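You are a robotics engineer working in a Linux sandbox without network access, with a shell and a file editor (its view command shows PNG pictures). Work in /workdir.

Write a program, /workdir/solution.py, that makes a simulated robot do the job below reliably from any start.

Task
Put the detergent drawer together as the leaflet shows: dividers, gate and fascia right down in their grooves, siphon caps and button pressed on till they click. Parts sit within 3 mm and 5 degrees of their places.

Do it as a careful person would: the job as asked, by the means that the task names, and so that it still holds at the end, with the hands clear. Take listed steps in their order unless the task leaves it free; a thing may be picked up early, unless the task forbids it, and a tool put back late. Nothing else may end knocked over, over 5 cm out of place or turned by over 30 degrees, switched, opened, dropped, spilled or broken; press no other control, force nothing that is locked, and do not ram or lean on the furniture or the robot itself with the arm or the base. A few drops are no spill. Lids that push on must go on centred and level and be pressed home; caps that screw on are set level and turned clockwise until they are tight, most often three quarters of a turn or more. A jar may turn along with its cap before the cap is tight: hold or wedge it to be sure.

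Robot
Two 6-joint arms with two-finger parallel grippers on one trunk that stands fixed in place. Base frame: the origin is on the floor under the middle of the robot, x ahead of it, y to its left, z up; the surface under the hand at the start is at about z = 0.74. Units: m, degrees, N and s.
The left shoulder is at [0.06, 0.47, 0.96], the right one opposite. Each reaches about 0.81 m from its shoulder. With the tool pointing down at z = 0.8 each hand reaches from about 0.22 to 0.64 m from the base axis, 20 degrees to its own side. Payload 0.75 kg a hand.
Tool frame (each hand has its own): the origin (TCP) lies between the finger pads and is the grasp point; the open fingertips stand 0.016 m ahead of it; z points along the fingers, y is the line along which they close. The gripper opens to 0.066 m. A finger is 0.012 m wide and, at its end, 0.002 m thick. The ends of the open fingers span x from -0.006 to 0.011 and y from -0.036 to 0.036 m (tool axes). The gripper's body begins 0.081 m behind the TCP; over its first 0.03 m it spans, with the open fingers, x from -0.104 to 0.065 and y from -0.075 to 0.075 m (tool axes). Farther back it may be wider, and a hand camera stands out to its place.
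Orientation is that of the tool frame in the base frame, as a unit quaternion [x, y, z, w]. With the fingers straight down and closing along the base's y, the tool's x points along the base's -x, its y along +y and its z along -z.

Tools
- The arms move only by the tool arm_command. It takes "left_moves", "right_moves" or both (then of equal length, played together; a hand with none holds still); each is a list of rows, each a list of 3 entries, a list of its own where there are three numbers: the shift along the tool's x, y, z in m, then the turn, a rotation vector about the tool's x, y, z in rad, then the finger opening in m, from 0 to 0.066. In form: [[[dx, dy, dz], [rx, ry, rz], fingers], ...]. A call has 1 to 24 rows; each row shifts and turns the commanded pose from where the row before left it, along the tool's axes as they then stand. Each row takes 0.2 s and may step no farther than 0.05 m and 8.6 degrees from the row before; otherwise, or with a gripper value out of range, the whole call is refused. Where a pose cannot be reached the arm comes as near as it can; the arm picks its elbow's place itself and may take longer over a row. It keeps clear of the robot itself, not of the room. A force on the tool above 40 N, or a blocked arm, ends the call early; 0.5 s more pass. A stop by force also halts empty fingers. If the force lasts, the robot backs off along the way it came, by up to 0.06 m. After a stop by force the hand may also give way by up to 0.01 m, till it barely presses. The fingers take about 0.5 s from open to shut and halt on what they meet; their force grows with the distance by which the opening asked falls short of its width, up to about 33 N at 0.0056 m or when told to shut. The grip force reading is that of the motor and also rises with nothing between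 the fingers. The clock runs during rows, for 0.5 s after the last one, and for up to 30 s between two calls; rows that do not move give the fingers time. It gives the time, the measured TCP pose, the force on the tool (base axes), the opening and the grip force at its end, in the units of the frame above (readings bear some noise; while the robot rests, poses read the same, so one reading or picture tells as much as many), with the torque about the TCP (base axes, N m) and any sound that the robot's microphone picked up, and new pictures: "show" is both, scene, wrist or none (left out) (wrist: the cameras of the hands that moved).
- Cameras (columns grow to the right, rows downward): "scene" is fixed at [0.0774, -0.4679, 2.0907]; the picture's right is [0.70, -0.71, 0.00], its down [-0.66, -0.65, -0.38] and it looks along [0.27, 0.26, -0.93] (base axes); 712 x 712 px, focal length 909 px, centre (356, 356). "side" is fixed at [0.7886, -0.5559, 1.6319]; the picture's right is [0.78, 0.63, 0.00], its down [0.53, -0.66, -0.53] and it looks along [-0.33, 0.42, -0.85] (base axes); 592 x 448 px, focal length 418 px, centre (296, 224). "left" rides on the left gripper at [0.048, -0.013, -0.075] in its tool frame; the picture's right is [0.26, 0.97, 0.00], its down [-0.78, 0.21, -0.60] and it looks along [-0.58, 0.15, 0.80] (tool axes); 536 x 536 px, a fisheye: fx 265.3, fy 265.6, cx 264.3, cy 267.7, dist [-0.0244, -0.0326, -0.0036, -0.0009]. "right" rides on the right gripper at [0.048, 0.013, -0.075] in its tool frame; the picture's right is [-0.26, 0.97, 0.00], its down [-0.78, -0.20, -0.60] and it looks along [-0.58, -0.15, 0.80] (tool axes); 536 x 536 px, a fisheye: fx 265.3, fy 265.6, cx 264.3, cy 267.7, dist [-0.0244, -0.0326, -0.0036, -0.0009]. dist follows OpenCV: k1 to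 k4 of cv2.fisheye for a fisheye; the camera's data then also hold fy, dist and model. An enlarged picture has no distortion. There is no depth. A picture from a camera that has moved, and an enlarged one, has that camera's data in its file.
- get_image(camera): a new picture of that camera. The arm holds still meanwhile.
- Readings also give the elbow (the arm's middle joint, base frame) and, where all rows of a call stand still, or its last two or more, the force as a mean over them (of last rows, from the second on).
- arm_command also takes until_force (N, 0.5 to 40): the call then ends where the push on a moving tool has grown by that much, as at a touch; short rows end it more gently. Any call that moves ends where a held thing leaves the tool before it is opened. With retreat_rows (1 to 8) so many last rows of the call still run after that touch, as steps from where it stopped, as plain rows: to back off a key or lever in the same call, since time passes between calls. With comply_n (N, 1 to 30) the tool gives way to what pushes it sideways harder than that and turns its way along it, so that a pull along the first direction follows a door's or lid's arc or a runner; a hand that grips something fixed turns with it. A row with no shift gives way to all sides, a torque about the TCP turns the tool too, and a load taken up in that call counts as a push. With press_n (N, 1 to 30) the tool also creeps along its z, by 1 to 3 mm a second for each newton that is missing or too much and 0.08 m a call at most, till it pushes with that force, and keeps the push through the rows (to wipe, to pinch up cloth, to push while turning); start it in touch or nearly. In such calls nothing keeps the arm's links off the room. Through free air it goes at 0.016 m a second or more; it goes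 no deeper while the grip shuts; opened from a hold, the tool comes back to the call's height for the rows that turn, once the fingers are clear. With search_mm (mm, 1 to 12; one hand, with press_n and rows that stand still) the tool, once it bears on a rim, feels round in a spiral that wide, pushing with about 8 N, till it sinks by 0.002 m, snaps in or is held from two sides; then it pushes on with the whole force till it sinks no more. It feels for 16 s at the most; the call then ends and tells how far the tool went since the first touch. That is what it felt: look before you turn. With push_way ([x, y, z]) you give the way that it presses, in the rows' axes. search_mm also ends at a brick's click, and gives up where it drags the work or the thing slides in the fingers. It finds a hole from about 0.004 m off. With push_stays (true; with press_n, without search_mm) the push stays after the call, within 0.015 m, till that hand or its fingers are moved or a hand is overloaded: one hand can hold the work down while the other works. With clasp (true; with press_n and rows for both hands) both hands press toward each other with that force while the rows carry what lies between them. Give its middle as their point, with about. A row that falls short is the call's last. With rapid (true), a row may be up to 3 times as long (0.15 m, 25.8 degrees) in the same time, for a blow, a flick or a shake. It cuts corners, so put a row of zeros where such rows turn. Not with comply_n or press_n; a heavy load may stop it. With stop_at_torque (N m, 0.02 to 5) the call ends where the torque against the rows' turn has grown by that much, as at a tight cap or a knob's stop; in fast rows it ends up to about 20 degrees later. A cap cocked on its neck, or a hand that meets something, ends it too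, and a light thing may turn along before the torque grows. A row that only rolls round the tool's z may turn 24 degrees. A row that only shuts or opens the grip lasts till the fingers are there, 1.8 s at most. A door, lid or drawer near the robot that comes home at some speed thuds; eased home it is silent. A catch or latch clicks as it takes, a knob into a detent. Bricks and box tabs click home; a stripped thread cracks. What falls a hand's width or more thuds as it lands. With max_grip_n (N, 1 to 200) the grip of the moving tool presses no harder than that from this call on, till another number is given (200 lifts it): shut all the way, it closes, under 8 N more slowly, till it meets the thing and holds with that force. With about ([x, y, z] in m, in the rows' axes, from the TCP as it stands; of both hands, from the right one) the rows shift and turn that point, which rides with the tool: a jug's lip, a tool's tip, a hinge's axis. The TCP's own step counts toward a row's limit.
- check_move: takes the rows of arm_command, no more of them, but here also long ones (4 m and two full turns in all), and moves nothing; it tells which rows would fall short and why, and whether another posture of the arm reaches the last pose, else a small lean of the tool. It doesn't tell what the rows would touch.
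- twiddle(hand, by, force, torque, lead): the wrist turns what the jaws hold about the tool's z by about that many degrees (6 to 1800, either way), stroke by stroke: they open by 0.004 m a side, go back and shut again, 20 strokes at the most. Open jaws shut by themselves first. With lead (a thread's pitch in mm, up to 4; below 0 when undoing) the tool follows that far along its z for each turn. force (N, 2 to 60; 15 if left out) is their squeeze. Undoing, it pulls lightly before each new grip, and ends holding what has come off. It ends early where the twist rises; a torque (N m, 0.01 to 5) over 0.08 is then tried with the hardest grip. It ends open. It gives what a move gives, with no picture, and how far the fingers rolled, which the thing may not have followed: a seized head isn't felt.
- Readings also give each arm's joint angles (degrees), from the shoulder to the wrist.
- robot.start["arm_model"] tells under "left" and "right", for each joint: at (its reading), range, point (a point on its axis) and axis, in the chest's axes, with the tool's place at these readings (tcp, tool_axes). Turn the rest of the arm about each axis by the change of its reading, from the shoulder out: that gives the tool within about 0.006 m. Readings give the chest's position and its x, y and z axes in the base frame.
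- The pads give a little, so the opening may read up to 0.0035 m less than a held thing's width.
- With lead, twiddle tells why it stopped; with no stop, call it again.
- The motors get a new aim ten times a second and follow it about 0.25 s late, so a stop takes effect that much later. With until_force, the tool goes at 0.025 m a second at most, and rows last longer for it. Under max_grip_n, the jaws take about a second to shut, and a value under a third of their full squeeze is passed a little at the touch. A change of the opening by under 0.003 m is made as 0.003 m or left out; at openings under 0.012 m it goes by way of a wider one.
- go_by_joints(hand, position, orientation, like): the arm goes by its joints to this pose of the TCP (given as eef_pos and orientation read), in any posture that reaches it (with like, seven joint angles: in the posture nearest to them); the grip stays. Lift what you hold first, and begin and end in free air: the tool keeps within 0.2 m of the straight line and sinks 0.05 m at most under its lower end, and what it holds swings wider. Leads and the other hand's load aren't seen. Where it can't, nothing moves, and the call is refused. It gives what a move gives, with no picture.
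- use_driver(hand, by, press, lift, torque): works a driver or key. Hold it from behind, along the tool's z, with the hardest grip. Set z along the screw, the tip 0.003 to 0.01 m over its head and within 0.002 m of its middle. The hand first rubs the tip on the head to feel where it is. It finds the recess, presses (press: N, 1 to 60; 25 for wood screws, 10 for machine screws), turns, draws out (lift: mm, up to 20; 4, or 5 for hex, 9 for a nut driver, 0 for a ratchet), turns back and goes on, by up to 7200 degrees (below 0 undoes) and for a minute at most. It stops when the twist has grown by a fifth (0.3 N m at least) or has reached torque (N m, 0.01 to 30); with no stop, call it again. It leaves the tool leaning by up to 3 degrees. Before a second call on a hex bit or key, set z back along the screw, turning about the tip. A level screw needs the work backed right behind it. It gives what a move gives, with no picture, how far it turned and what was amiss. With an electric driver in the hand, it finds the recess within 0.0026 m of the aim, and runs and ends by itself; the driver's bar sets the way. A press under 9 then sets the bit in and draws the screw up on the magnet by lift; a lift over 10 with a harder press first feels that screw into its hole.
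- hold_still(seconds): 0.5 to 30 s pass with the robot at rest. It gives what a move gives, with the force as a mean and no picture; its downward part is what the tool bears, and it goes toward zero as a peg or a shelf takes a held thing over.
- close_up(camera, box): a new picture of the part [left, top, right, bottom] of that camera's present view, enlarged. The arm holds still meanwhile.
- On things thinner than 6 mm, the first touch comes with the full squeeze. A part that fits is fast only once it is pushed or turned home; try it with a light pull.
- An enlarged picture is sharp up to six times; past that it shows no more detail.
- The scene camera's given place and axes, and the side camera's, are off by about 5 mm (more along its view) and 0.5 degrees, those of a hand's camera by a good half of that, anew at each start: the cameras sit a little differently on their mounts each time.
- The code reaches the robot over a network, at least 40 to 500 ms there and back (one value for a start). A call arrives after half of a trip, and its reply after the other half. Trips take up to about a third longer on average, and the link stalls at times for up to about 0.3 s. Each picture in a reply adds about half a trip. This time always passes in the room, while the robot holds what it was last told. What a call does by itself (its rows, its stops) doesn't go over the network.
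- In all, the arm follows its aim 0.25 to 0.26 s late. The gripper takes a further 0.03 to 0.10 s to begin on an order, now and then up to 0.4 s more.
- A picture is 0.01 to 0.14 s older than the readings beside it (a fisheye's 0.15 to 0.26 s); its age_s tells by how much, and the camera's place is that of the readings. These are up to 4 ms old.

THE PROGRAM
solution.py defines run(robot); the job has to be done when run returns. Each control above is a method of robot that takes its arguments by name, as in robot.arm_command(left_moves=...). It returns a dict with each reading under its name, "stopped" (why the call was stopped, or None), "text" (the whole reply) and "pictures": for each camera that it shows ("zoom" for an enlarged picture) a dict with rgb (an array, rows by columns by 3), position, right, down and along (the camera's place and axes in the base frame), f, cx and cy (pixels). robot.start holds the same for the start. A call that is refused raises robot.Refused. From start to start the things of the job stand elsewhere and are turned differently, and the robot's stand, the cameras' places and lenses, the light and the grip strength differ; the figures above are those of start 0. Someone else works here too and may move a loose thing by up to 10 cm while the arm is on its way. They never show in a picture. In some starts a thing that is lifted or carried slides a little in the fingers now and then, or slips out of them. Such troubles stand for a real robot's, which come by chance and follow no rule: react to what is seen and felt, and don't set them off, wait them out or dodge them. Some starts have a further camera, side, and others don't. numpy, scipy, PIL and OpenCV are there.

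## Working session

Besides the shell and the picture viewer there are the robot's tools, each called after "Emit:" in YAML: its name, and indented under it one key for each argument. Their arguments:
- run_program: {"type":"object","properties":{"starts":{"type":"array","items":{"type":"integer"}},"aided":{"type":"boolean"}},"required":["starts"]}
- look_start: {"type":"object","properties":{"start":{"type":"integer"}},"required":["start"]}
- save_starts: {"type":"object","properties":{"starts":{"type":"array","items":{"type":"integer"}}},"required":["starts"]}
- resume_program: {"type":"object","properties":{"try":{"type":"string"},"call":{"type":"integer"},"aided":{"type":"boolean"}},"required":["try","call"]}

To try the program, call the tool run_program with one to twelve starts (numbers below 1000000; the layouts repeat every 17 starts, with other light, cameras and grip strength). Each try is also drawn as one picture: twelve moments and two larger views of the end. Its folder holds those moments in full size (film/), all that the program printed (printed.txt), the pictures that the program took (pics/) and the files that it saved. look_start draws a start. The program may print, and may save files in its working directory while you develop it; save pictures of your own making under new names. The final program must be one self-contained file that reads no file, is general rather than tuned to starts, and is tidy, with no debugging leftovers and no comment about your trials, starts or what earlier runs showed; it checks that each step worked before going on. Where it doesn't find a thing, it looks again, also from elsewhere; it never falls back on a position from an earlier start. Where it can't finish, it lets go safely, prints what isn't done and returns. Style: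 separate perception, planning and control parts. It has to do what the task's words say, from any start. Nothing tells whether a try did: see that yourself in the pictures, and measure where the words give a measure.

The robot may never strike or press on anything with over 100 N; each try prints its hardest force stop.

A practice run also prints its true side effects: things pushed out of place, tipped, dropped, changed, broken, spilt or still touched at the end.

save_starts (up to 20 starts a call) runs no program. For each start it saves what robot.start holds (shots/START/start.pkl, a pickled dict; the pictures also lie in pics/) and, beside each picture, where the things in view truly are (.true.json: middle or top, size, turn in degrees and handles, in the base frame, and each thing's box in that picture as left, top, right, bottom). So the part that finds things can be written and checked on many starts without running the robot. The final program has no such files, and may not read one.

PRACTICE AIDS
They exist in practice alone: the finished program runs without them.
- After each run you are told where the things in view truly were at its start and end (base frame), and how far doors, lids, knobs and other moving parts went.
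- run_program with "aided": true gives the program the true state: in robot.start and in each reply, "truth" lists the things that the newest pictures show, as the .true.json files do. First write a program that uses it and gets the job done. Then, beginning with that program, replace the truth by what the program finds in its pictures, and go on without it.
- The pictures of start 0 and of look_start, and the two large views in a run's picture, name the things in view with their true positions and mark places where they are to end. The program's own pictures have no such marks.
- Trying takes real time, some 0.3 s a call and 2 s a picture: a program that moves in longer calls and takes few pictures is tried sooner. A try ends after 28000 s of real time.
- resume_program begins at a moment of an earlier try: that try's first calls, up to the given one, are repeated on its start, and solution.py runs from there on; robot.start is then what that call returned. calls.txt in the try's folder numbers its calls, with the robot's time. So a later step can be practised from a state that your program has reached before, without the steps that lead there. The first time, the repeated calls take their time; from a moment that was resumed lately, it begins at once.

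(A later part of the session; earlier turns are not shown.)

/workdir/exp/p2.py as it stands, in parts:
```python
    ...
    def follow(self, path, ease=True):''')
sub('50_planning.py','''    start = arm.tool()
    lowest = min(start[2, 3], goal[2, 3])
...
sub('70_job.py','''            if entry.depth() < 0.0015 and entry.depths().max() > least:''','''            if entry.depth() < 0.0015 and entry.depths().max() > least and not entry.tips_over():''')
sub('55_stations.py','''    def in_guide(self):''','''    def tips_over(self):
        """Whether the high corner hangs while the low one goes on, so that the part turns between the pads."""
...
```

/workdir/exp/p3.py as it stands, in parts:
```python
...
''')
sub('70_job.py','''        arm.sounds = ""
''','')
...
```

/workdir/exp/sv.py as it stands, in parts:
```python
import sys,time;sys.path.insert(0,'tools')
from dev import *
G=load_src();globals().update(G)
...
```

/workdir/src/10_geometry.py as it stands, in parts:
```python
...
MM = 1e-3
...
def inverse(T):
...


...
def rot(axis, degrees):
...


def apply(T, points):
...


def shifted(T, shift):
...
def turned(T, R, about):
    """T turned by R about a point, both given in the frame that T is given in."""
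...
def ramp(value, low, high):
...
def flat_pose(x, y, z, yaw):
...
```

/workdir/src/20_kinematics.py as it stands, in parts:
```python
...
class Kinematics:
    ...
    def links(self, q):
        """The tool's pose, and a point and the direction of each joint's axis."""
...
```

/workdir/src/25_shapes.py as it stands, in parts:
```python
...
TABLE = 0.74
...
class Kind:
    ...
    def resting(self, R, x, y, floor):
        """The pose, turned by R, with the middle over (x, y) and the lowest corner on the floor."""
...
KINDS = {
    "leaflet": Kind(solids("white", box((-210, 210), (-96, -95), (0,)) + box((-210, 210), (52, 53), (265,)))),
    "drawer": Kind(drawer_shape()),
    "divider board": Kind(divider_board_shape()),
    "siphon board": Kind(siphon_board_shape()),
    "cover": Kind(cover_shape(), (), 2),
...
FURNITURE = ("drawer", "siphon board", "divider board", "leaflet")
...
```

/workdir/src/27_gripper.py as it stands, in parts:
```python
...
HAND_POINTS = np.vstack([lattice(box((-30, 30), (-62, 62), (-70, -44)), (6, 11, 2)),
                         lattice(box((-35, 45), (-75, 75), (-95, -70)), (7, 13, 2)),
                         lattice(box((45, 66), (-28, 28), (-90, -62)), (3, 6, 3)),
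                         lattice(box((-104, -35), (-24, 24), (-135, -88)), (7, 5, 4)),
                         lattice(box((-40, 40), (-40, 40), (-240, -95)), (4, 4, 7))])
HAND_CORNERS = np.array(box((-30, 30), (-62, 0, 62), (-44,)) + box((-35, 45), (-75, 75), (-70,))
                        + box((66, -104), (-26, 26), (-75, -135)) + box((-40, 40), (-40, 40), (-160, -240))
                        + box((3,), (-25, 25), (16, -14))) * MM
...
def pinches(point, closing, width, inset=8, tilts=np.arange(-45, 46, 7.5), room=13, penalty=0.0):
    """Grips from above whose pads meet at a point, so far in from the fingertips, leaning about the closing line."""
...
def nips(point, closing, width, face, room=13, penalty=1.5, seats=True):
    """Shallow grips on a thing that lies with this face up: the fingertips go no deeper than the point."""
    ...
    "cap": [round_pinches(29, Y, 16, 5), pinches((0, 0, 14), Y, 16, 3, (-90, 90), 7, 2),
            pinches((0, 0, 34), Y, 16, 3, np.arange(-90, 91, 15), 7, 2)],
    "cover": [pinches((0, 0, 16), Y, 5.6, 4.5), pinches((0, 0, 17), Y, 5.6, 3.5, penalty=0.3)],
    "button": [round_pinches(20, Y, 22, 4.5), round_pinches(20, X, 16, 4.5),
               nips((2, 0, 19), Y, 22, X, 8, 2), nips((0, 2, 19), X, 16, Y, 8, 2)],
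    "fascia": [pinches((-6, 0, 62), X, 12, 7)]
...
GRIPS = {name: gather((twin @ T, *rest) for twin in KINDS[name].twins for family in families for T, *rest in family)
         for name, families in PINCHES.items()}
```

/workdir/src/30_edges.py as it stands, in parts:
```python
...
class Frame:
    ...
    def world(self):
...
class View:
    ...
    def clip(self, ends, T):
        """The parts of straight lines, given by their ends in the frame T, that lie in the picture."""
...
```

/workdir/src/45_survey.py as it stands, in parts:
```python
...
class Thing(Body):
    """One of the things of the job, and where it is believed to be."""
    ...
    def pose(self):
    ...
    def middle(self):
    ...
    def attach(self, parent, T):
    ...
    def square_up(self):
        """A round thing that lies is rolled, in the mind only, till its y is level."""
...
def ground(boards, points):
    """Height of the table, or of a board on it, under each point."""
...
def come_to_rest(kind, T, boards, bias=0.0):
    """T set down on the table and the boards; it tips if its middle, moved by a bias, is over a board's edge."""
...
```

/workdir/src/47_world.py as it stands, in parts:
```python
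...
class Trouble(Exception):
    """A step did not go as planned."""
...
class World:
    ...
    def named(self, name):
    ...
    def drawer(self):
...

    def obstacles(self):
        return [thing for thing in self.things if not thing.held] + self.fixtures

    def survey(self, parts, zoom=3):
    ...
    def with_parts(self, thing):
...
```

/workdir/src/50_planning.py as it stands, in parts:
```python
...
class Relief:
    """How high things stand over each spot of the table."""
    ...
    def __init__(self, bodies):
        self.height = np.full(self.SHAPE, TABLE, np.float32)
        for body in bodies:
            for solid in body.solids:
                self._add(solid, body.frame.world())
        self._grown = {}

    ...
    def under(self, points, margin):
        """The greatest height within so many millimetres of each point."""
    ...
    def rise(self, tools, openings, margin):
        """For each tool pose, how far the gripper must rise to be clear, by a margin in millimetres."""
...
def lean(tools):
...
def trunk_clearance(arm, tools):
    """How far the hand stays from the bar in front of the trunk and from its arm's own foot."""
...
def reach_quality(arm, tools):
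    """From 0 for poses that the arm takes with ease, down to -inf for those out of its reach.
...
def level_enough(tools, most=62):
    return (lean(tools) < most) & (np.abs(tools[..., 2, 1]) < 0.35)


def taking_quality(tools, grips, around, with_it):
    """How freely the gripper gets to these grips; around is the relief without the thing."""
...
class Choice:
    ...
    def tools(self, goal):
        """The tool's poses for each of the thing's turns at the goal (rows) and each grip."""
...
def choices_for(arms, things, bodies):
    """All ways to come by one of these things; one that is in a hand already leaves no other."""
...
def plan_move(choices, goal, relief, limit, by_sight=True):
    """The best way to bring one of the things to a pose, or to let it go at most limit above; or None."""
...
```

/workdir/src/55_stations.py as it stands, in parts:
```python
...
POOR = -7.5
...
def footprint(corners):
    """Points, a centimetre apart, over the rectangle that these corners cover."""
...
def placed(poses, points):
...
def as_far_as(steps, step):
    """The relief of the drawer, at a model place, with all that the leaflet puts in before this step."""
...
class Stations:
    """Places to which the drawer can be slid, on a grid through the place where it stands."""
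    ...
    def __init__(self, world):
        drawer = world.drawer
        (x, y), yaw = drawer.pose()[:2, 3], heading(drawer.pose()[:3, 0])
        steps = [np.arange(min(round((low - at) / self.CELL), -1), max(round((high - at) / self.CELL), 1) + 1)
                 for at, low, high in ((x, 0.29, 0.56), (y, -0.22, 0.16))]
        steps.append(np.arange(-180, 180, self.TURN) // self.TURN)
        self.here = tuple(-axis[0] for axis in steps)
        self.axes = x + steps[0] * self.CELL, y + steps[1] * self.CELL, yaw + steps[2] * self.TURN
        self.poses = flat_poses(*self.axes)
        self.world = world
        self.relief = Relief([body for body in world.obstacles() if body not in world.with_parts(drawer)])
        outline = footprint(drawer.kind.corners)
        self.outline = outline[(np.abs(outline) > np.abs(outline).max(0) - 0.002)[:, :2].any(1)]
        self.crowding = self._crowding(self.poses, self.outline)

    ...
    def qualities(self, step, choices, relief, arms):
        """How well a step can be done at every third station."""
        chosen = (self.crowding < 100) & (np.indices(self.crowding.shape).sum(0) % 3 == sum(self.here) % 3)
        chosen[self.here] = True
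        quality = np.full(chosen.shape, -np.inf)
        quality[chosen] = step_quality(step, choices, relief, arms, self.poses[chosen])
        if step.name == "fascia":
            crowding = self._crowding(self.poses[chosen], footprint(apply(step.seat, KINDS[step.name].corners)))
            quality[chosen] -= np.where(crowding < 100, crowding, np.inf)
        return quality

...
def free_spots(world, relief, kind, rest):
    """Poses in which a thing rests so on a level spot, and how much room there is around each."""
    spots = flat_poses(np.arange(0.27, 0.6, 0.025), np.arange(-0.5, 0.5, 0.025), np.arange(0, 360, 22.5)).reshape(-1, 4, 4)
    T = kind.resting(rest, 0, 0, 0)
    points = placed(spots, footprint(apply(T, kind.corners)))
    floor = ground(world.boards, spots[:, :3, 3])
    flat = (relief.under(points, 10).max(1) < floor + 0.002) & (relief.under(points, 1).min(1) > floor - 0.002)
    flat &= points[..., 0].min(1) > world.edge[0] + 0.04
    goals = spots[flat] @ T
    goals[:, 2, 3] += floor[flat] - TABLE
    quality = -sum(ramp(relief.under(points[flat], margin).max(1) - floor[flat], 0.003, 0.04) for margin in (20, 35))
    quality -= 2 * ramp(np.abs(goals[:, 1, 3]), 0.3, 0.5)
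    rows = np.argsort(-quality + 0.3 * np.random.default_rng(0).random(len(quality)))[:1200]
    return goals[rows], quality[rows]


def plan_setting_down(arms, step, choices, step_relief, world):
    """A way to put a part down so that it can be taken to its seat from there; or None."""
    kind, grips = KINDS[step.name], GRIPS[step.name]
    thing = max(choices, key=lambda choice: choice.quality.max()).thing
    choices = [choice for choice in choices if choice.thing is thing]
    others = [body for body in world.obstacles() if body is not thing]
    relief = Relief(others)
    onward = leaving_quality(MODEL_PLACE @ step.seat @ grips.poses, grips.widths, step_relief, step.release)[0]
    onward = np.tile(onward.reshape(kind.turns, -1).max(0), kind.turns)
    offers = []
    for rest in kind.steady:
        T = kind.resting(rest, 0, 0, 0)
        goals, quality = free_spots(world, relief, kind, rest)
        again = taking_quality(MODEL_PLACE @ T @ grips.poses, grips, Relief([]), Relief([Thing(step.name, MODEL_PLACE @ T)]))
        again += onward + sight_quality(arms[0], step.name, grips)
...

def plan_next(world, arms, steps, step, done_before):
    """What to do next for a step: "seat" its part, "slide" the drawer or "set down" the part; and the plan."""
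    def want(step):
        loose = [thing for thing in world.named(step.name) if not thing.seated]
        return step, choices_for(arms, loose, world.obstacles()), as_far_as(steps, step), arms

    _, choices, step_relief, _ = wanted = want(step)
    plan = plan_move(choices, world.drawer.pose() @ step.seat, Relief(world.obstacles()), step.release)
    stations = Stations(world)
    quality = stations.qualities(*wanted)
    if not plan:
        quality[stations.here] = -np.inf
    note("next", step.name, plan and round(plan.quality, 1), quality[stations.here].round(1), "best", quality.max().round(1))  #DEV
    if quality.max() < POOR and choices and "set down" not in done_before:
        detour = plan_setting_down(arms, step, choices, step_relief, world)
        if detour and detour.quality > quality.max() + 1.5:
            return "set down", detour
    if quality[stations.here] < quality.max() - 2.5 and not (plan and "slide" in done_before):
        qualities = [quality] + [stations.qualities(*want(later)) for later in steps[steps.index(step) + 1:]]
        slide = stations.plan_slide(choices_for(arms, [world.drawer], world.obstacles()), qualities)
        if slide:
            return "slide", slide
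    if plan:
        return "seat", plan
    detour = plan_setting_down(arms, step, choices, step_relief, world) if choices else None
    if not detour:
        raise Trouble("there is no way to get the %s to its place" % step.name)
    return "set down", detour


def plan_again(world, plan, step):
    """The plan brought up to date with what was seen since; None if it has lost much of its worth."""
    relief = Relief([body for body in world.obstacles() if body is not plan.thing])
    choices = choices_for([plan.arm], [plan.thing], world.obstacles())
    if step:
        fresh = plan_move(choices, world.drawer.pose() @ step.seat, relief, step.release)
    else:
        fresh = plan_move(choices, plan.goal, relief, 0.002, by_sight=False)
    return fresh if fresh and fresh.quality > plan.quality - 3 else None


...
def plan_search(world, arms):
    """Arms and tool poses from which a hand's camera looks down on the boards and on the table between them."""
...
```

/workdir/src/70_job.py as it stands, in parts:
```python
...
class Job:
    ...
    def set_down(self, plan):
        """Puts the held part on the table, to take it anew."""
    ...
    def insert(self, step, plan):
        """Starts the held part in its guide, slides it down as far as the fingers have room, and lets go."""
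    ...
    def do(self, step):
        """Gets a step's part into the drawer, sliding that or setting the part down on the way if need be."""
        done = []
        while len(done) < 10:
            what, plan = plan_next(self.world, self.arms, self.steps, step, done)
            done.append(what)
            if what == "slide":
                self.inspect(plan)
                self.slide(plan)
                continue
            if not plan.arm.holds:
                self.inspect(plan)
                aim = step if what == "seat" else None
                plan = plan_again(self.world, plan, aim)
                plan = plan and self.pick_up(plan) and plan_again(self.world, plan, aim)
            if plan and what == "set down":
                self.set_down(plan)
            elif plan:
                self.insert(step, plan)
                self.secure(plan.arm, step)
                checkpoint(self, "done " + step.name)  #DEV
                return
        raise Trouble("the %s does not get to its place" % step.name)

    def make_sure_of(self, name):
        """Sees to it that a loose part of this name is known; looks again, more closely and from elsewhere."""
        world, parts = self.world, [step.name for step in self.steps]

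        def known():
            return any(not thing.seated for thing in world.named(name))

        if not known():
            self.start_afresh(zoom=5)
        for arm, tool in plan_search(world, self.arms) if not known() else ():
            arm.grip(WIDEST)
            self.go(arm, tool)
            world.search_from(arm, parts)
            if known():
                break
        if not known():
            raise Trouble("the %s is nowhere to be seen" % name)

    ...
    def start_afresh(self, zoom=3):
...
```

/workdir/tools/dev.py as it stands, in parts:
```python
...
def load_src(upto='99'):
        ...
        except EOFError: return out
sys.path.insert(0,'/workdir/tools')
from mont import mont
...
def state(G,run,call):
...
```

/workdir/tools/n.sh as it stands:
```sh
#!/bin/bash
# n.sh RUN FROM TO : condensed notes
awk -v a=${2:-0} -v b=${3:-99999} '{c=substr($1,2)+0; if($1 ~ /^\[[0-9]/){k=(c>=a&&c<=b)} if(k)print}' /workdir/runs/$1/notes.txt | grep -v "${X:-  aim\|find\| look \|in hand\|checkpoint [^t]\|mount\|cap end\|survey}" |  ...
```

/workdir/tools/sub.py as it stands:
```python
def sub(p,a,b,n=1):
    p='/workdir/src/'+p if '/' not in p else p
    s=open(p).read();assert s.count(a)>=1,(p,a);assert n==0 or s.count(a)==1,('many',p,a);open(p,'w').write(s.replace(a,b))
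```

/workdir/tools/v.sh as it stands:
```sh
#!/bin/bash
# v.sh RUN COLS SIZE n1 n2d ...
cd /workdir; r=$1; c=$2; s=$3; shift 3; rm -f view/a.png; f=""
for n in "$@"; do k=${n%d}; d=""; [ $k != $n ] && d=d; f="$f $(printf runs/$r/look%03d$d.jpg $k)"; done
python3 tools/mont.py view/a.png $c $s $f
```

```bash
cd /workdir && python3 exp/entries.py 036 | cut -c1-200; grep -h STOPPED runs/036_start37/notes.txt | cut -c1-400
```

```text
036_start34 long divider OK 8.6,2.4 40.9,4.3 | 9.8,4.1 41.0,46.7
036_start34 short divider OK 3.4,-1.3 3.7,-1.4 5.6,0.6 5.8,0.6 | 5.2,0.3 5.8,0.8 6.5,1.6 44.3,41.5
036_start34 short divider OK -1.1,-5.7 4.1,-0.2 4.1,-0.0 3.8,-0.4 4.5,0.2 | 7.1,1.6 41.7,40.7
036_start36 short divider OK -0.1,-4.8 5.2,0.4 5.1,0.8 4.9,1.1 4.9,0.6 | -0.4,-5.0 5.6,1.7 43.0,43.1
036_start36 gate OK 4.7,1.1 4.7,1.1 4.9,1.4 5.6,1.5 | 7.4,3.0 44.4,44.0
036_start36    T: the left arm cannot go that way 454 856s
036_start37 long divider OK 8.8,1.2 10.1,2.0 43.4,43.4
036_start37 short divider OK 5.0,0.7 5.7,1.4 5.2,1.0 4.9,0.2 | 6.6,2.6 43.0,43.5
036_start37 gate OK 5.0,0.4 5.9,1.4 5.6,0.8 5.0,-0.1 | 8.1,3.9 43.2,43.2
036_start37    T: the right arm was stopped: out of reach 203 434s
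036_start37    T: the right arm was stopped: out of reach 224 484s
036_start37 fascia OK -1.1,-3.8 | 12.5,5.0 46.5,46.8
036_start39 long divider OK -1.4,-12.2 -1.9,-11.1 -1.9,-11.2 -0.3,-13.3 0.2,-13.1 -0.5,-12.1 -2.3,-9.7 36.0,-33.5 -32.9,-6.9 -2.4,-1.8 -3.7,-7.8 7.7,3.2 | -1.0,-5.3 -2.5,-7.4 9.3,3.6 | 0.1,1.8 -3.8,9.
036_start39 short divider OK 6.0,1.3 6.6,1.7 44.1,43.7
036_start39 short divider OK 5.0,0.3 4.5,-0.4 4.5,-0.6 5.2,-0.0 | -0.9,-5.5 4.5,-0.3 4.0,-1.0 4.1,-1.1 4.7,-0.5 | 5.4,0.7 6.0,1.1 5.7,0.6 5.4,0.1 | 6.3,1.3 6.3,1.2 6.0,0.6 7.3,1.8 34.2,34.7
036_start39 gate OK 5.6,1.0 6.2,1.5 9.6,4.7 43.7,43.4
036_start39    T: the left arm was stopped: stopped in row 6 (left hand): the held thing left the tool; the commanded pose is now the measured one 575 975s
036_start40 short divider OK 4.4,-0.4 5.2,0.2 4.7,-0.6 4.3,-1.1 | 5.3,0.3 6.2,1.0 7.0,1.6 40.9,40.7
036_start40    T: there is no way to get the short divider to its place 99 164s
036_start40    T: there is no way to get the short divider to its place 109 179s
036_start40    T: there is no way to get the short divider to its place 122 179s
036_start40    T: there is no way to get the short divider to its place 135 179s
036_start40    T: there is no way to get the short divider to its place 142 179s
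036_start42 long divider OK -0.6,-6.3 10.5,3.6 44.2,42.9
036_start42 short divider OK 5.0,0.4 7.0,2.3 42.8,43.0
036_start49 short divider OK -0.6,-5.2 5.4,0.8 5.2,0.4 4.7,-0.1 4.5,-0.8 | 10.2,5.6 40.0,39.9
036_start49 cover OK -1.4,-1.1 1.6,2.9 3.4,3.6
036_start50 short divider OK 4.4,-0.3 4.9,0.2 4.8,-0.1 4.7,-0.4 | 6.2,1.1 7.1,1.8 42.3,42.6
036_start50 gate OK 6.0,1.4 4.9,1.4 4.9,0.4 4.9,-0.3 | 4.7,0.5 6.0,1.1 5.3,0.5 4.9,-0.1 | 6.2,1.4 6.5,1.6 42.7,42.9
036_start50    T: the right arm was stopped: stopped in row 7 (right hand): the force on the tool passed its limit at 40 N (the readings are from after the stop); the commanded pose is now the measure
036_start50    T: there is no way to get the button to its place 464 947s
036_start50    T: there is no way to get the button to its place 476 961s
036_start50    T: there is no way to get the button to its place 490 961s
036_start50    T: there is no way to get the button to its place 504 961s
036_start50    T: there is no way to get the button to its place 513 961s
{'long divider': [8, 6, 8], 'short divider': [15, 7, 15], 'gate': [7, 4, 7], 'cap': [14, 14, 14], 'cover': [7, 7, 7], 'button': [6, 6, 6], 'fascia': [6, 5, 6]}
[203 434s] STOPPED right None [ 4.  -1.2 -3.8] ["right hand out of reach, approached as far as the arm can: row 5 (row 5: the arm would meet the robot's body; short by 0.013 m and 0.0 degrees)"]
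[224 484s] STOPPED right None [ 3.  -0.9 -2.4] ["right hand out of reach, approached as far as the arm can: row 10 (row 10: the arm would meet the robot's body; short by 0.012 m and 1.0 degrees)"]
```

```bash
cd /workdir && rm -f view/a.png; python3 exp/sv.py runs/036_start40 >/dev/null; ls runs/036_start50/film | head -20; f=$(ls runs/036_start50/pics/*_zoom.png | tail -1); python3 - <<'E'
import cv2,glob,sys
sys.path.insert(0,'tools')
a=cv2.imread('view/sv_036_start40.jpg');a=cv2.resize(a,None,fx=900/a.shape[1],fy=900/a.shape[1])
f=sorted(glob.glob('runs/036_start50/pics/*_scene.png'))[-1];b=cv2.imread(f)[150:650,100:650];b=cv2.resize(b,(int(a.shape[0]*1.1),a.shape[0]))
cv2.imwrite('view/a.png',cv2.hconcat([a,b]))
E
```

```text
00_0s.png
01_49s.png
02_100s.png
03_149s.png
04_213s.png
05_304s.png
06_475s.png
07_633s.png
08_788s.png
09_924s.png
10_1012s.png
11_1043s.png
```

View /workdir/view/a.png

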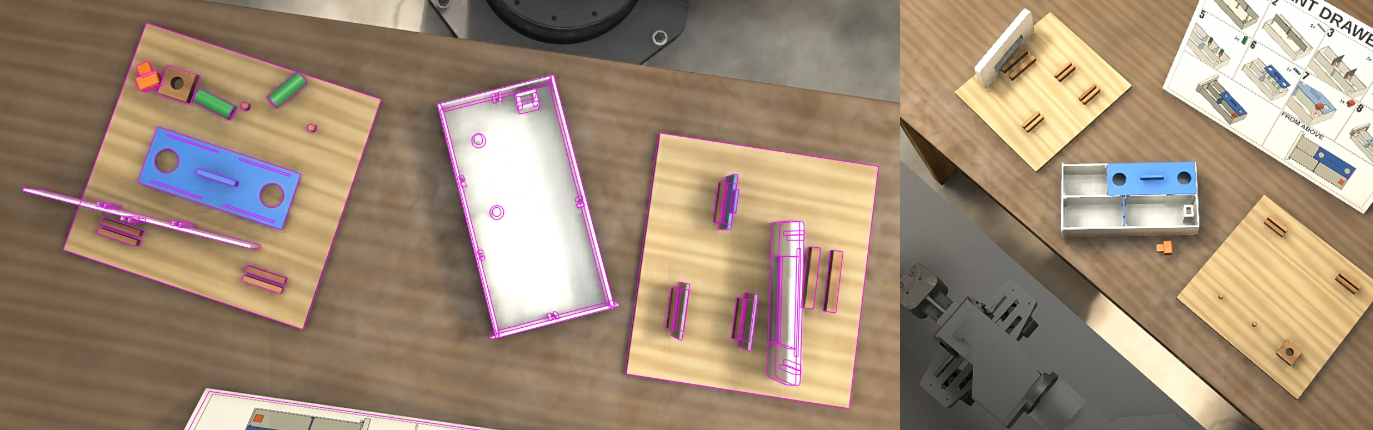

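```bash
cd /workdir && cat > exp/p4.py <<'E'
import sys;sys.path.insert(0,'/workdir/tools')
from sub import sub
sub('47_world.py','''    def obstacles(self):
        return [thing for thing in self.things if not thing.held] + self.fixtures
''','''    def loose(self, name=None):
        """The parts, or those of one name, that are not yet in their seats."""
        return [thing for thing in self.things if not thing.seated and thing.name not in FURNITURE and name in (None, thing.name)]

    def obstacles(self, but=()):
        return [thing for thing in self.things if not thing.held and thing not in but] + self.fixtures
''')
sub('55_stations.py','''Relief([body for body in world.obstacles() if body not in world.with_parts(drawer)])''','''Relief(world.obstacles(but=world.with_parts(drawer)))''')
sub('55_stations.py','''        if step.name == "fascia":
            crowding''','''        for part in self.world.loose(step.name):
            if not part.held:
                local = placed(np.linalg.inv(self.poses[chosen]), part.kind.skin[::8] @ part.pose()[:3, :3].T + part.pose()[:3, 3])
                distance = norm(np.maximum(np.abs(local[..., :2]) - self.outline[:, :2].max(0), 0), axis=-1).min(1)
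                quality[chosen] -= 5 * (1 - ramp(distance, 0.01, 0.055)) ** 2
        if step.name == "fascia":
            crowding''')
sub('55_stations.py','''    quality = -sum(ramp(relief.under(points[flat], margin).max(1) - floor[flat], 0.003, 0.04) for margin in (20, 35))
''','''    quality = -sum(ramp(relief.under(points[flat], margin).max(1) - floor[flat], 0.003, 0.04) for margin in (20, 35, 55))
    for part in set(world.loose()) & set(relief.bodies):
        quality -= 2 * (1 - ramp(norm(points[flat] - part.middle(), axis=-1).min(1) - part.kind.radius, 0.03, 0.08))
''')
sub('50_planning.py','''        self.height = np.full(self.SHAPE, TABLE, np.float32)
''','''        self.bodies, self.height = bodies, np.full(self.SHAPE, TABLE, np.float32)
''')
sub('55_stations.py','''    others = [body for body in world.obstacles() if body is not thing]
''','''    others = world.obstacles(but=[thing])
''')
sub('55_stations.py','''    relief = Relief([body for body in world.obstacles() if body is not plan.thing])
''','''    relief = Relief(world.obstacles(but=[plan.thing]))
''')
sub('55_stations.py','''def plan_next(world, arms, steps, step, done_before):
    """What to do next for a step: "seat" its part, "slide" the drawer or "set down" the part; and the plan."""
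    def want(step):
        loose = [thing for thing in world.named(step.name) if not thing.seated]
        return step, choices_for(arms, loose, world.obstacles()), as_far_as(steps, step), arms

    _, choices, step_relief, _ = wanted = want(step)
    plan = plan_move(choices, world.drawer.pose() @ step.seat, Relief(world.obstacles()), step.release)
    stations = Stations(world)
    quality = stations.qualities(*wanted)
''','''def plan_clearing(world, arms, steps, step):
    """A way to put aside another part that keeps the gripper from this step's part; or None."""
    def ease(but):
        return max((choice.quality.max() for choice in choices_for(arms, wanted, world.obstacles(but))), default=-100)

    wanted = world.loose(step.name)
    near = [part for part in world.loose() if part not in wanted and not part.held
            and any(norm(part.middle() - thing.middle()) < part.kind.radius + thing.kind.radius + 0.08 for thing in wanted)]
    for part in sorted(near, key=lambda part: -ease([part])):
        choices = choices_for(arms, [part], world.obstacles())
        if choices and ease([part]) > ease([]) + 1 or ease(near) > ease([]) + 50:
            later = next(later for later in steps if later.name == part.name and not later.done)
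            plan = choices and plan_setting_down(arms, later, choices, as_far_as(steps, later), world)
            if plan:
                return plan
    return None


def plan_next(world, arms, steps, step, done_before):
    """What to do next for a step, and the plan: "seat" its part, "slide" the drawer, "set down" or "clear" a part."""
    def want(step):
        anywhere = world.obstacles(but=world.with_parts(world.drawer))
        return step, choices_for(arms, world.loose(step.name), anywhere), as_far_as(steps, step), arms

    choices, step_relief = choices_for(arms, world.loose(step.name), world.obstacles()), as_far_as(steps, step)
    plan = plan_move(choices, world.drawer.pose() @ step.seat, Relief(world.obstacles()), step.release)
    stations = Stations(world)
    quality = stations.qualities(*want(step))
''')
sub('55_stations.py','''    if quality.max() < POOR and choices and "set down" not in done_before:
''','''    if quality.max() < POOR and "clear" not in done_before:
        detour = plan_clearing(world, arms, steps, step)
        if detour:
            return "clear", detour
    if quality.max() < POOR and choices and "set down" not in done_before:
''')
sub('55_stations.py','''    detour = plan_setting_down(arms, step, choices, step_relief, world) if choices else None
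    if not detour:''','''    detour = choices and plan_setting_down(arms, step, choices, step_relief, world) or plan_clearing(world, arms, steps, step)
    if not detour:''')
sub('70_job.py','''            if plan and what == "set down":
                self.set_down(plan)''','''            if plan and what != "seat":
                self.set_down(plan)''')
sub('70_job.py','''        def known():
            return any(not thing.seated for thing in world.named(name))

        if not known():
            self.start_afresh(zoom=5)
        for arm, tool in plan_search(world, self.arms) if not known() else ():''','''        if not world.loose(name):
            self.start_afresh(zoom=5)
        for arm, tool in plan_search(world, self.arms) if not world.loose(name) else ():''')
sub('70_job.py','''            if known():
                break
        if not known():''','''            if world.loose(name):
                break
        if not world.loose(name):''')
sub('27_gripper.py','''            pinches((0, 0, 34), Y, 16, 3, np.arange(-90, 91, 15), 7, 2)],''','''            pinches((0, 0, 34), Y, 16, 3, np.arange(-90, 91, 15), 7, 2), nips((-5, 0, 20), Z, 40, X, 9, 3, False)],''')
sub('27_gripper.py','''nips((2, 0, 19), Y, 22, X, 8, 2), nips((0, 2, 19), X, 16, Y, 8, 2)],''','''nips((2, 0, 19), Y, 22, X, 8, 2), nips((0, 2, 19), X, 16, Y, 8, 2),
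               nips((-4, 0, 13.2), Z, 26.5, X, 9, 3, False), nips((0, -5, 13.2), Z, 26.5, Y, 9, 3, False)],''')
E
python3 exp/p4.py; cat > exp/dry.py <<'E'
"""dry run of the planner with perfect execution: dry.py RUN[:call[:seed]] ..."""
import sys,time;sys.path.insert(0,'tools')
from dev import *
G=load_src();globals().update(G)
def shuffle(J,rng):
    w=J.world;c=w.loose()+[w.drawer]
    for t in rng.choice(c,min(3,len(c)),replace=False):
        rel=Relief(w.obstacles(but=w.with_parts(t)))
        for _ in range(200):
            T=shifted(turned(t.pose(),rot(Z,rng.uniform(-25,25)),t.middle()),np.r_[rng.uniform(-.07,.07,2),0])
            P=apply(T,footprint(t.kind.corners)) if t.name=='drawer' else apply(T,t.kind.skin);g=ground(w.boards,P)
            if t.name=='drawer': g[:]=TABLE
            if (rel.under(P,4)<g+.002).all() and g.min()==g.max() and P[:,0].min()>w.edge[0]+.02 and P[:,0].max()<.68 and P[:,1].min()>-.58:
                t.frame.T=T if t.name=='drawer' else come_to_rest(t.kind,T,w.boards);break
for a in sys.argv[1:]:
    run,call,seed=(a.split(':')+['19',''][len(a.split(':'))-1:])
    call=int(call) if call!='19' else min(int(f[-7:-4]) for f in glob.glob('runs/%s/state*.pkl'%run))
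    J,ex=state(G,run,call);w=J.world;out=[];t0=time.time()
    for t in w.things:
        if not hasattr(t,'grip'): t.grip=None
    for arm in J.arms: arm.snags=[]
    if seed: shuffle(J,np.random.default_rng(int(seed)))
    for step in J.steps:
        if step.done: continue
        done=[];s=step.name[:2]+':'
        try:
            while len(done)<10:
                what,plan=plan_next(w,J.arms,J.steps,step,done);done.append(what);t=plan.thing
                if what=='slide': t.frame.T=plan.goal;s+='S'
                elif what!='seat': t.attach(None,plan.goal);t.square_up();t.grip=plan.arm.holds=None;s+='D' if t.name==step.name else 'C(%s)'%t.name[:2]
                else: t.attach(w.drawer.frame,inverse(w.drawer.pose())@plan.goal);t.seated=step.done=True;t.grip=plan.arm.holds=None;s+='%.0f'%-plan.quality;break
            else: raise Trouble('LOOP')
        except Trouble as e: out.append(s+' FAIL '+str(e));break
        out.append(s)
    print(a,' '.join(out),round(time.time()-t0),flush=True)
E
(python3 exp/dry.py 036_start40 036_start50:464 036_start50:410 &  python3 exp/dry.py 036_start50 036_start39 036_start37; wait)
```

```text
036_start40 lo:1 sh:4 sh:C(fa)3 ga:1 ca:3 ca:5 co:2 bu: FAIL there is no way to get the button to its place 13
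036_start50:464 bu:S5 fa:2 4
036_start50:410 bu:DS3 fa:3 7
036_start50 lo:1 sh:S1 sh:3 ga:3 ca:6 ca:D9 co:2 bu:SS8 fa:3 24
036_start39 lo:2 sh:S2 sh:6 ga:4 ca:S4 ca:4 co:2 bu:D3 fa:DS2 28
036_start37 lo:1 sh:S2 sh:6 ga:4 ca:4 ca:S4 co:2 bu:4 fa:2 18
```

```bash
cd /workdir && cat > exp/q4.py <<'E'
import sys;sys.path.insert(0,'tools')
from dev import *
G=load_src();globals().update(G)
J,ex=state(G,'036_start40',19);w=J.world;b=w.named('button')[0];B=w.named('siphon board')[0]
print(apply(inverse(B.pose()),b.middle())/MM,(inverse(B.pose())@b.pose())[:3,:3])
g=GRIPS['button'];tools=b.pose()@g.poses;bodies=[B]
free=taking_quality(tools,g,Relief(bodies),Relief(bodies+[b]));r=np.array([reach_quality(a,tools) for a in J.arms]).max(0)
rows=np.flatnonzero(level_enough(tools))
ri=Relief(bodies+[b]).rise(tools[rows],g.widths[rows]+g.rooms[rows],1);ro=Relief(bodies).rise(tools[rows],g.widths[rows],1)
for k,a,c in zip(rows,ri,ro):
    if r[k]>-99 : print(k,g.widths[k],g.rooms[k],g.penalties[k],'lean',lean(tools[k]).round(),'free',free[k].round(1),'reach',r[k].round(1),'rise',(a/MM).round(1),(c/MM).round(1))
im=np.clip((Relief(bodies+[b]).height-TABLE)/0.03*255,0,255).astype(np.uint8);c=((b.middle()[:2]-Relief.LOW)/MM).astype(int)
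cv2.imwrite('view/a.png',cv2.resize(im[c[0]-50:c[0]+50,c[1]-50:c[1]+50],None,fx=4,fy=4,interpolation=0))
E
rm -f view/a.png; python3 exp/q4.py | awk 'NR<5||NR%2' | head -60
```

```text
[101.79 -69.1   17.05] [[ 0.04 -0.77 -0.64]
 [-0.04 -0.64  0.77]
 [-1.   -0.01 -0.05]]
0 0.022 0.013000000000000001 0.0 lean 3.0 free -inf reach -0.0 rise 10.3 10.2
1 0.022 0.013000000000000001 0.0 lean 3.0 free -inf reach -1.8 rise 10.3 10.2
3 0.022 0.013000000000000001 0.0 lean 11.0 free -inf reach -2.9 rise 10.9 10.8
5 0.022 0.013000000000000001 0.0 lean 18.0 free -inf reach -4.5 rise 11.4 11.3
7 0.022 0.013000000000000001 0.0 lean 26.0 free -inf reach -5.6 rise 11.8 11.7
9 0.022 0.013000000000000001 0.0 lean 33.0 free -inf reach -6.4 rise 12.0 9.6
12 0.022 0.013000000000000001 0.0 lean 48.0 free -inf reach -1.1 rise 12.2 10.8
50 0.022 0.007 1.2 lean 3.0 free -inf reach -0.0 rise 8.2 8.2
52 0.022 0.007 1.2 lean 11.0 free -inf reach -0.0 rise 8.8 8.8
54 0.022 0.007 1.2 lean 18.0 free -inf reach -0.1 rise 9.4 9.4
56 0.022 0.007 1.2 lean 26.0 free -inf reach -0.3 rise 9.9 9.8
58 0.022 0.007 1.2 lean 33.0 free -inf reach -0.4 rise 10.3 10.3
60 0.022 0.007 1.2 lean 41.0 free -inf reach -0.7 rise 10.6 8.8
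64 0.022 0.007 1.2 lean 56.0 free -inf reach -2.4 rise 26.4 26.4
259 0.0265 0.009000000000000001 3.0 lean 61.0 free -inf reach -1.5 rise 33.2 33.2
263 0.0265 0.009000000000000001 3.0 lean 53.0 free -inf reach -1.1 rise 13.8 13.8
267 0.0265 0.009000000000000001 3.0 lean 46.0 free -inf reach -0.8 rise 11.7 10.0
271 0.0265 0.009000000000000001 3.0 lean 38.0 free -inf reach -0.6 rise 10.3 8.2
309 0.022 0.013000000000000001 0.0 lean 48.0 free -inf reach -1.1 rise 12.2 10.8
312 0.022 0.013000000000000001 0.0 lean 33.0 free -inf reach -6.4 rise 12.0 9.6
314 0.022 0.013000000000000001 0.0 lean 26.0 free -inf reach -5.6 rise 11.8 11.7
316 0.022 0.013000000000000001 0.0 lean 18.0 free -inf reach -4.5 rise 11.4 11.3
318 0.022 0.013000000000000001 0.0 lean 11.0 free -inf reach -2.9 rise 10.9 10.8
320 0.022 0.013000000000000001 0.0 lean 3.0 free -inf reach -1.8 rise 10.3 10.2
357 0.022 0.007 1.2 lean 56.0 free -inf reach -2.4 rise 26.4 26.4
361 0.022 0.007 1.2 lean 41.0 free -inf reach -0.7 rise 10.6 8.8
363 0.022 0.007 1.2 lean 33.0 free -inf reach -0.4 rise 10.3 10.3
365 0.022 0.007 1.2 lean 26.0 free -inf reach -0.3 rise 9.9 9.8
367 0.022 0.007 1.2 lean 18.0 free -inf reach -0.1 rise 9.4 9.4
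369 0.022 0.007 1.2 lean 11.0 free -inf reach -0.0 rise 8.8 8.8
371 0.022 0.007 1.2 lean 3.0 free -inf reach -0.0 rise 8.2 8.2
473 0.022 0.008 2.0 lean 3.0 free -inf reach -0.0 rise 3.7 3.7
475 0.022 0.008 2.0 lean 33.0 free -inf reach -0.4 rise 3.4 1.2
483 0.022 0.008 2.0 lean 48.0 free -inf reach -1.0 rise 3.4 2.0
487 0.022 0.008 2.0 lean 56.0 free -inf reach -2.1 rise 18.8 18.8
508 0.0265 0.009000000000000001 3.0 lean 3.0 free -inf reach -0.0 rise 10.1 3.3
510 0.0265 0.009000000000000001 3.0 lean 31.0 free -inf reach -0.4 rise 5.2 2.5
512 0.0265 0.009000000000000001 3.0 lean 30.0 free -inf reach -0.4 rise 6.3 4.8
514 0.0265 0.009000000000000001 3.0 lean 38.0 free -inf reach -0.6 rise 5.8 3.4
516 0.0265 0.009000000000000001 3.0 lean 37.0 free -inf reach -0.6 rise 5.5 -2.3
518 0.0265 0.009000000000000001 3.0 lean 46.0 free -inf reach -0.8 rise 6.5 6.3
520 0.0265 0.009000000000000001 3.0 lean 45.0 free -inf reach -0.8 rise 4.7 -3.2
522 0.0265 0.009000000000000001 3.0 lean 53.0 free -inf reach -1.1 rise 7.3 5.7
524 0.0265 0.009000000000000001 3.0 lean 52.0 free -inf reach -1.1 rise 7.5 7.5
528 0.0265 0.009000000000000001 3.0 lean 60.0 free -inf reach -1.5 rise 30.8 30.8
532 0.0265 0.009000000000000001 3.0 lean 52.0 free -inf reach -1.1 rise 11.4 11.4
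536 0.0265 0.009000000000000001 3.0 lean 45.0 free -inf reach -0.8 rise 6.0 -0.2
540 0.0265 0.009000000000000001 3.0 lean 37.0 free -inf reach -0.6 rise 6.0 -1.2
```

View /workdir/view/a.png

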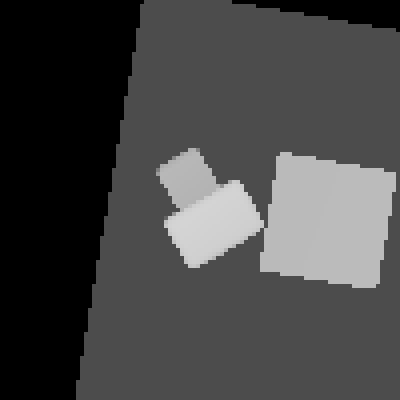

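```bash
cd /workdir && python3 - <<'E'
import sys;sys.path.insert(0,'/workdir/tools')
from sub import sub
sub('27_gripper.py','''               nips((-4, 0, 13.2), Z, 26.5, X, 9, 3, False), nips((0, -5, 13.2), Z, 26.5, Y, 9, 3, False)],''','''               nips((-4, 0, 13.2), Z, 26.5, X, 9, 3, False), nips((0, -5, 13.2), Z, 26.5, Y, 9, 3, False),
               nips((-3, 0, 4.5), Y, 12, X, 9, 3, False), nips((0, -3, 4.5), X, 8, Y, 9, 3, False)],''')
E
cat > exp/mc.py <<'E'
import sys;sys.path.insert(0,'tools')
from dev import *
G=load_src();globals().update(G)
rng=np.random.default_rng(1);B=Thing('siphon board',flat_pose(.45,-.3,TABLE,0));R0=Relief([B]);tiles=[]
for name in sys.argv[1:]:
    k=KINDS[name];g=GRIPS[name];n=bad=0;qs=[]
    while n<300:
        rest=k.rests[1+(rng.random()<.25)*(len(k.rests)>2)];x,y=apply(B.pose(),np.r_[rng.uniform(-.1,.14),rng.uniform(-.14,-.02),0])[:2]
        T=come_to_rest(k,k.resting(rot(Z,rng.uniform(0,360))@rest,x,y,TABLE),[B]);t=Thing(name,T);P=apply(T,k.skin)
        if (R0.under(P,0)>P[:,2]+.001).any(): continue
        if not (R0.under(P,8)>P[:,2].min()+.005).any(): continue
        n+=1;t.square_up();tools=t.pose()@g.poses;W=Relief([B,t]);f=taking_quality(tools,g,R0,W);f[lean(tools)>50]=-np.inf;qs.append(f.max())
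        if f.max()==-np.inf:
            bad+=1;im=np.clip((W.height-TABLE)/0.03*255,0,255).astype(np.uint8);c=((t.middle()[:2]-Relief.LOW)/MM).astype(int);tiles.append(cv2.resize(im[c[0]-40:c[0]+40,c[1]-40:c[1]+40],None,fx=2,fy=2,interpolation=0))
    print(name,n,bad,np.percentile(np.clip(qs,-99,0),(5,10,25,50)))
tiles=tiles[:24];tiles+=[tiles[0]*0]*(-len(tiles)%8);cv2.imwrite('view/a.png',cv2.vconcat([cv2.hconcat(tiles[i:i+8]) for i in range(0,len(tiles),8)]))
E
rm -f view/a.png; python3 exp/mc.py button cap; python3 exp/dry.py 036_start40
```

```text
button 300 22 [-99.    -4.99  -3.    -2.  ]
cap 300 0 [-3.01 -3.   -1.53 -0.5 ]
036_start40 lo:1 sh:4 sh:C(fa)3 ga:1 ca:3 ca:5 co:2 bu:D3 fa:S1 18
```

View /workdir/view/a.png

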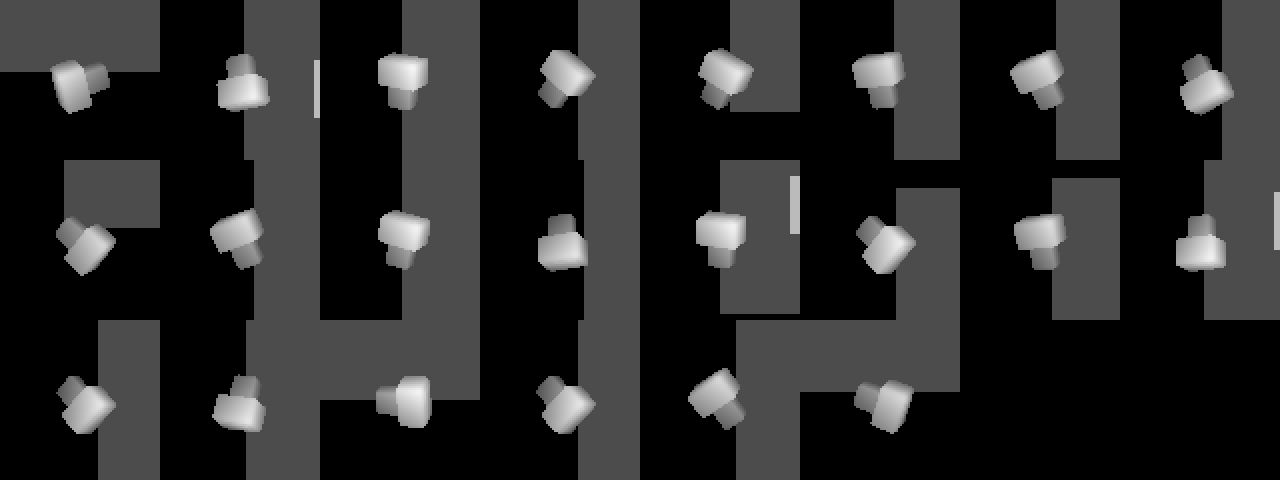

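```bash
cd /workdir && python3 - <<'E'
import sys;sys.path.insert(0,'/workdir/tools')
from sub import sub
sub('50_planning.py','''(np.abs(tools[..., 2, 1]) < 0.35)''','''(np.abs(tools[..., 2, 1]) < 0.62)''')
E
python3 exp/mc.py button 2>&1 | head -1; X="zzz" tools/n.sh 036_start50 0 382 | grep -B12 -A3 "STOPPED" | cut -c1-190; X="zzz" tools/n.sh 036_start37 180 230 | grep -B8 -A1 "STOPPED" | cut -c1-150
```

```text
button 300 1 [-4.01 -3.63 -3.   -2.  ]
[219 453s] checkpoint done gate
[219 453s] next cap -7.8 -7.8 best -5.7
[224 471s] look 70 [ 1.92 2.7 -0.04 -0.16 -0.27 -0.22] drawe:0.52 sipho:0.77 cover:0.60 cap:0.52 cap:0.56
[227 475s] look 71 [ 0.58 -0.13 0.33 -0.25 -0.18 -0.51] drawe:0.68 sipho:0.81 cover:0.51 cap:0.67 cap:0.58
[230 478s] look 72 [-0.08 -0.13 0.42 -0.22 -0.25 -0.54] drawe:0.62 sipho:0.78 cover:0.53 cap:0.48
[233 482s] look 73 [ 0.85 0.04 -0.76 0.19 0.55 0.11] drawe:0.60 sipho:0.79 cover:0.51 cap:0.67 cap:0.59
[233 482s] cap end 0 0.49 0.61 0.34 0.6 1.06
[233 482s] take cap right -5.87 lean 38.0 [ 7.02 -0. 37.92] 0.016 0.013
[237 491s] look 74 [ 1.79 2.49 -2.18 1.56 -1.44 0.58] sipho:0.67 cap:0.70
[238 494s] aim [-0.08 -2.15 -0.09 0.02 0.13 0.01] [-3.1 -3.7 5.7]
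[239 494s] look 75 [-0.86 -0.33 0.31 0.13 0.1 0.44] sipho:0.63 cap:0.67
[240 497s] aim [-5.86 -8.05 -9.84 -1.8 0.06 -1.27] [ -6.2 -10.4 29.3]
[241 499s] STOPPED right stopped in row 7 (right hand): the force on the tool passed its limit at 40 N (the readings are from after the stop); the commanded pose is now t
[241 499s] TROUBLE the right arm was stopped: stopped in row 7 (right hand): the force on the tool passed its limit at 40 N (the readings are from after the stop); the co
[241 499s] checkpoint trouble
[253 507s] find siphon board 0.79
[193 403s] rel [ 0.12 -0.53 -43.18 0.13 -0.53 -43.2 ] 33.2
[195 407s] checkpoint released
[196 407s] look 60 [-0.51 0.08 -0.34 -0.05 0.04 -0.03] drawe:0.80 sipho:0.74 gate:0.46 cap:0.62
[196 407s] cap end 0 0.17 0.86 0.46 0.09 0.17
[196 407s] off seat gate 0.46 [-0.04 0.02 -1.95] -1.911
[196 407s] checkpoint done gate
[196 407s] next cap -3.6 -4.2 best -2.9
[202 431s] look 61 [-1.92 -0.81 -0.84 -0.08 -0.19 0.36] drawe:0.04 sipho:0.79 cover:0.68 cap:0.66 cap:0.65
[203 434s] STOPPED right None [ 4. -1.2 -3.8] ["right hand out of reach, approached as far as the arm can: row 5 (row 5: the arm would meet the robot'
[203 434s] TROUBLE the right arm was stopped: out of reach
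--
[216 450s] find cap 0.67
[216 450s] find button 0.52
[216 450s] find fascia 0.77
[216 450s] survey [('drawer', (0.75)), ('gate', 0.0), ('long divider', 0.0), ('short divider', 0.0), ('short divider', 0.0), ('divider board', (0.8)),
[216 450s] next cap -3.6 -4.2 best -2.9
[220 475s] look 62 [-0.49 -0.45 0.08 -0.18 -0.09 0.1 ] drawe:0.72 sipho:0.79 cover:0.68 cap:0.65 cap:0.60
[223 480s] look 63 [ 0.2 3. 0.67 0.94 -0.82 0.68] sipho:0.47 cover:0.78 cap:0.42 cap:0.64
[223 480s] cap end 0 0.28 0.62 0.64 0.49 0.49
[224 484s] STOPPED right None [ 3. -0.9 -2.4] ["right hand out of reach, approached as far as the arm can: row 10 (row 10: the arm would meet the robo
[224 484s] TROUBLE the right arm was stopped: out of reach
```

```bash
cd /workdir && tools/v.sh 036_start50 3 520 73 74 75; cat > exp/q5.py <<'E'
import sys;sys.path.insert(0,'tools')
from dev import *
G=load_src();globals().update(G)
J,ex=state(G,'036_start50',241);a=J.arms[1];w=J.world
print(a.tool(),a.opening,a.width,np.degrees(a.q))
for t in w.named('cap'): print(t.middle(),t.pose()[:3,2],apply(inverse(w.named('siphon board')[0].pose()),t.middle())/MM)
P=apply(a.tool(),HAND_POINTS);print(P[P[:,2].argsort()[:3]],w.edge,trunk_clearance(a,a.tool()[None]))
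for c in (203,224):
    J,ex=state(G,'036_start37',c);a=J.arms[1];print(a.tool(),np.degrees(a.q),trunk_clearance(a,a.tool()[None]));P=apply(a.tool(),HAND_CORNERS);r=np.hypot(*(P[:,:2]-a.kinematics.shoulder[:2]).T);k=r.argsort()[:5];print(np.c_[HAND_CORNERS[k]/MM,P[k],r[k]]);print(a.kinematics.links(a.q)[1][2:4])
E
python3 exp/q5.py
```

```text
[[ 0.17 -0.97  0.15  0.31]
 [-0.8  -0.23 -0.56 -0.29]
 [ 0.58 -0.03 -0.81  0.77]
 [ 0.    0.    0.    1.  ]] 0.029 0.0291 [ 54.71  32.66 116.23 -33.39  60.69 -26.96]
[ 0.34 -0.43  0.76] [-0.98  0.19  0.  ] [ -8.16 -98.85  16.31]
[ 0.31 -0.32  0.75] [-0.22  0.98  0.01] [-120.62 -132.22    9.32]
[[ 0.25 -0.17  0.78]
 [ 0.26 -0.17  0.78]
 [ 0.28 -0.16  0.78]] [ 0.24 -0.  ] [0.04]
[[ 0.51  0.7   0.5   0.31]
 [ 0.5  -0.71  0.49 -0.48]
 [ 0.7   0.01 -0.71  0.83]
 [ 0.    0.    0.    1.  ]] [-33.83   4.09 157.23  76.89  43.19  24.57] [0.01]
[[ -40.    -40.   -240.      0.14   -0.59    0.97    0.14]
 [  40.    -40.   -240.      0.18   -0.55    1.03    0.14]
 [ -40.    -40.   -160.      0.18   -0.55    0.91    0.14]
 [ -35.    -75.    -70.      0.2    -0.48    0.85    0.14]
 [-104.    -26.   -135.      0.17   -0.58    0.85    0.15]]
[[ 0.13 -0.51  1.25]
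 [ 0.21 -0.57  0.97]]
[[ 0.51  0.71  0.48  0.3 ]
 [ 0.52 -0.7   0.49 -0.48]
 [ 0.69  0.   -0.73  0.83]
 [ 0.    0.    0.    1.  ]] [-35.64   4.09 156.68  73.53  43.4   25.29] [0.01]
[[ -35.    -75.    -70.      0.2    -0.48    0.86    0.14]
 [ -40.    -40.   -160.      0.18   -0.55    0.92    0.15]
 [  40.    -40.   -240.      0.18   -0.55    1.03    0.15]
 [ -40.    -40.   -240.      0.14   -0.59    0.98    0.15]
 [-104.    -26.   -135.      0.17   -0.59    0.86    0.16]]
[[ 0.13 -0.52  1.25]
 [ 0.21 -0.57  0.97]]
```

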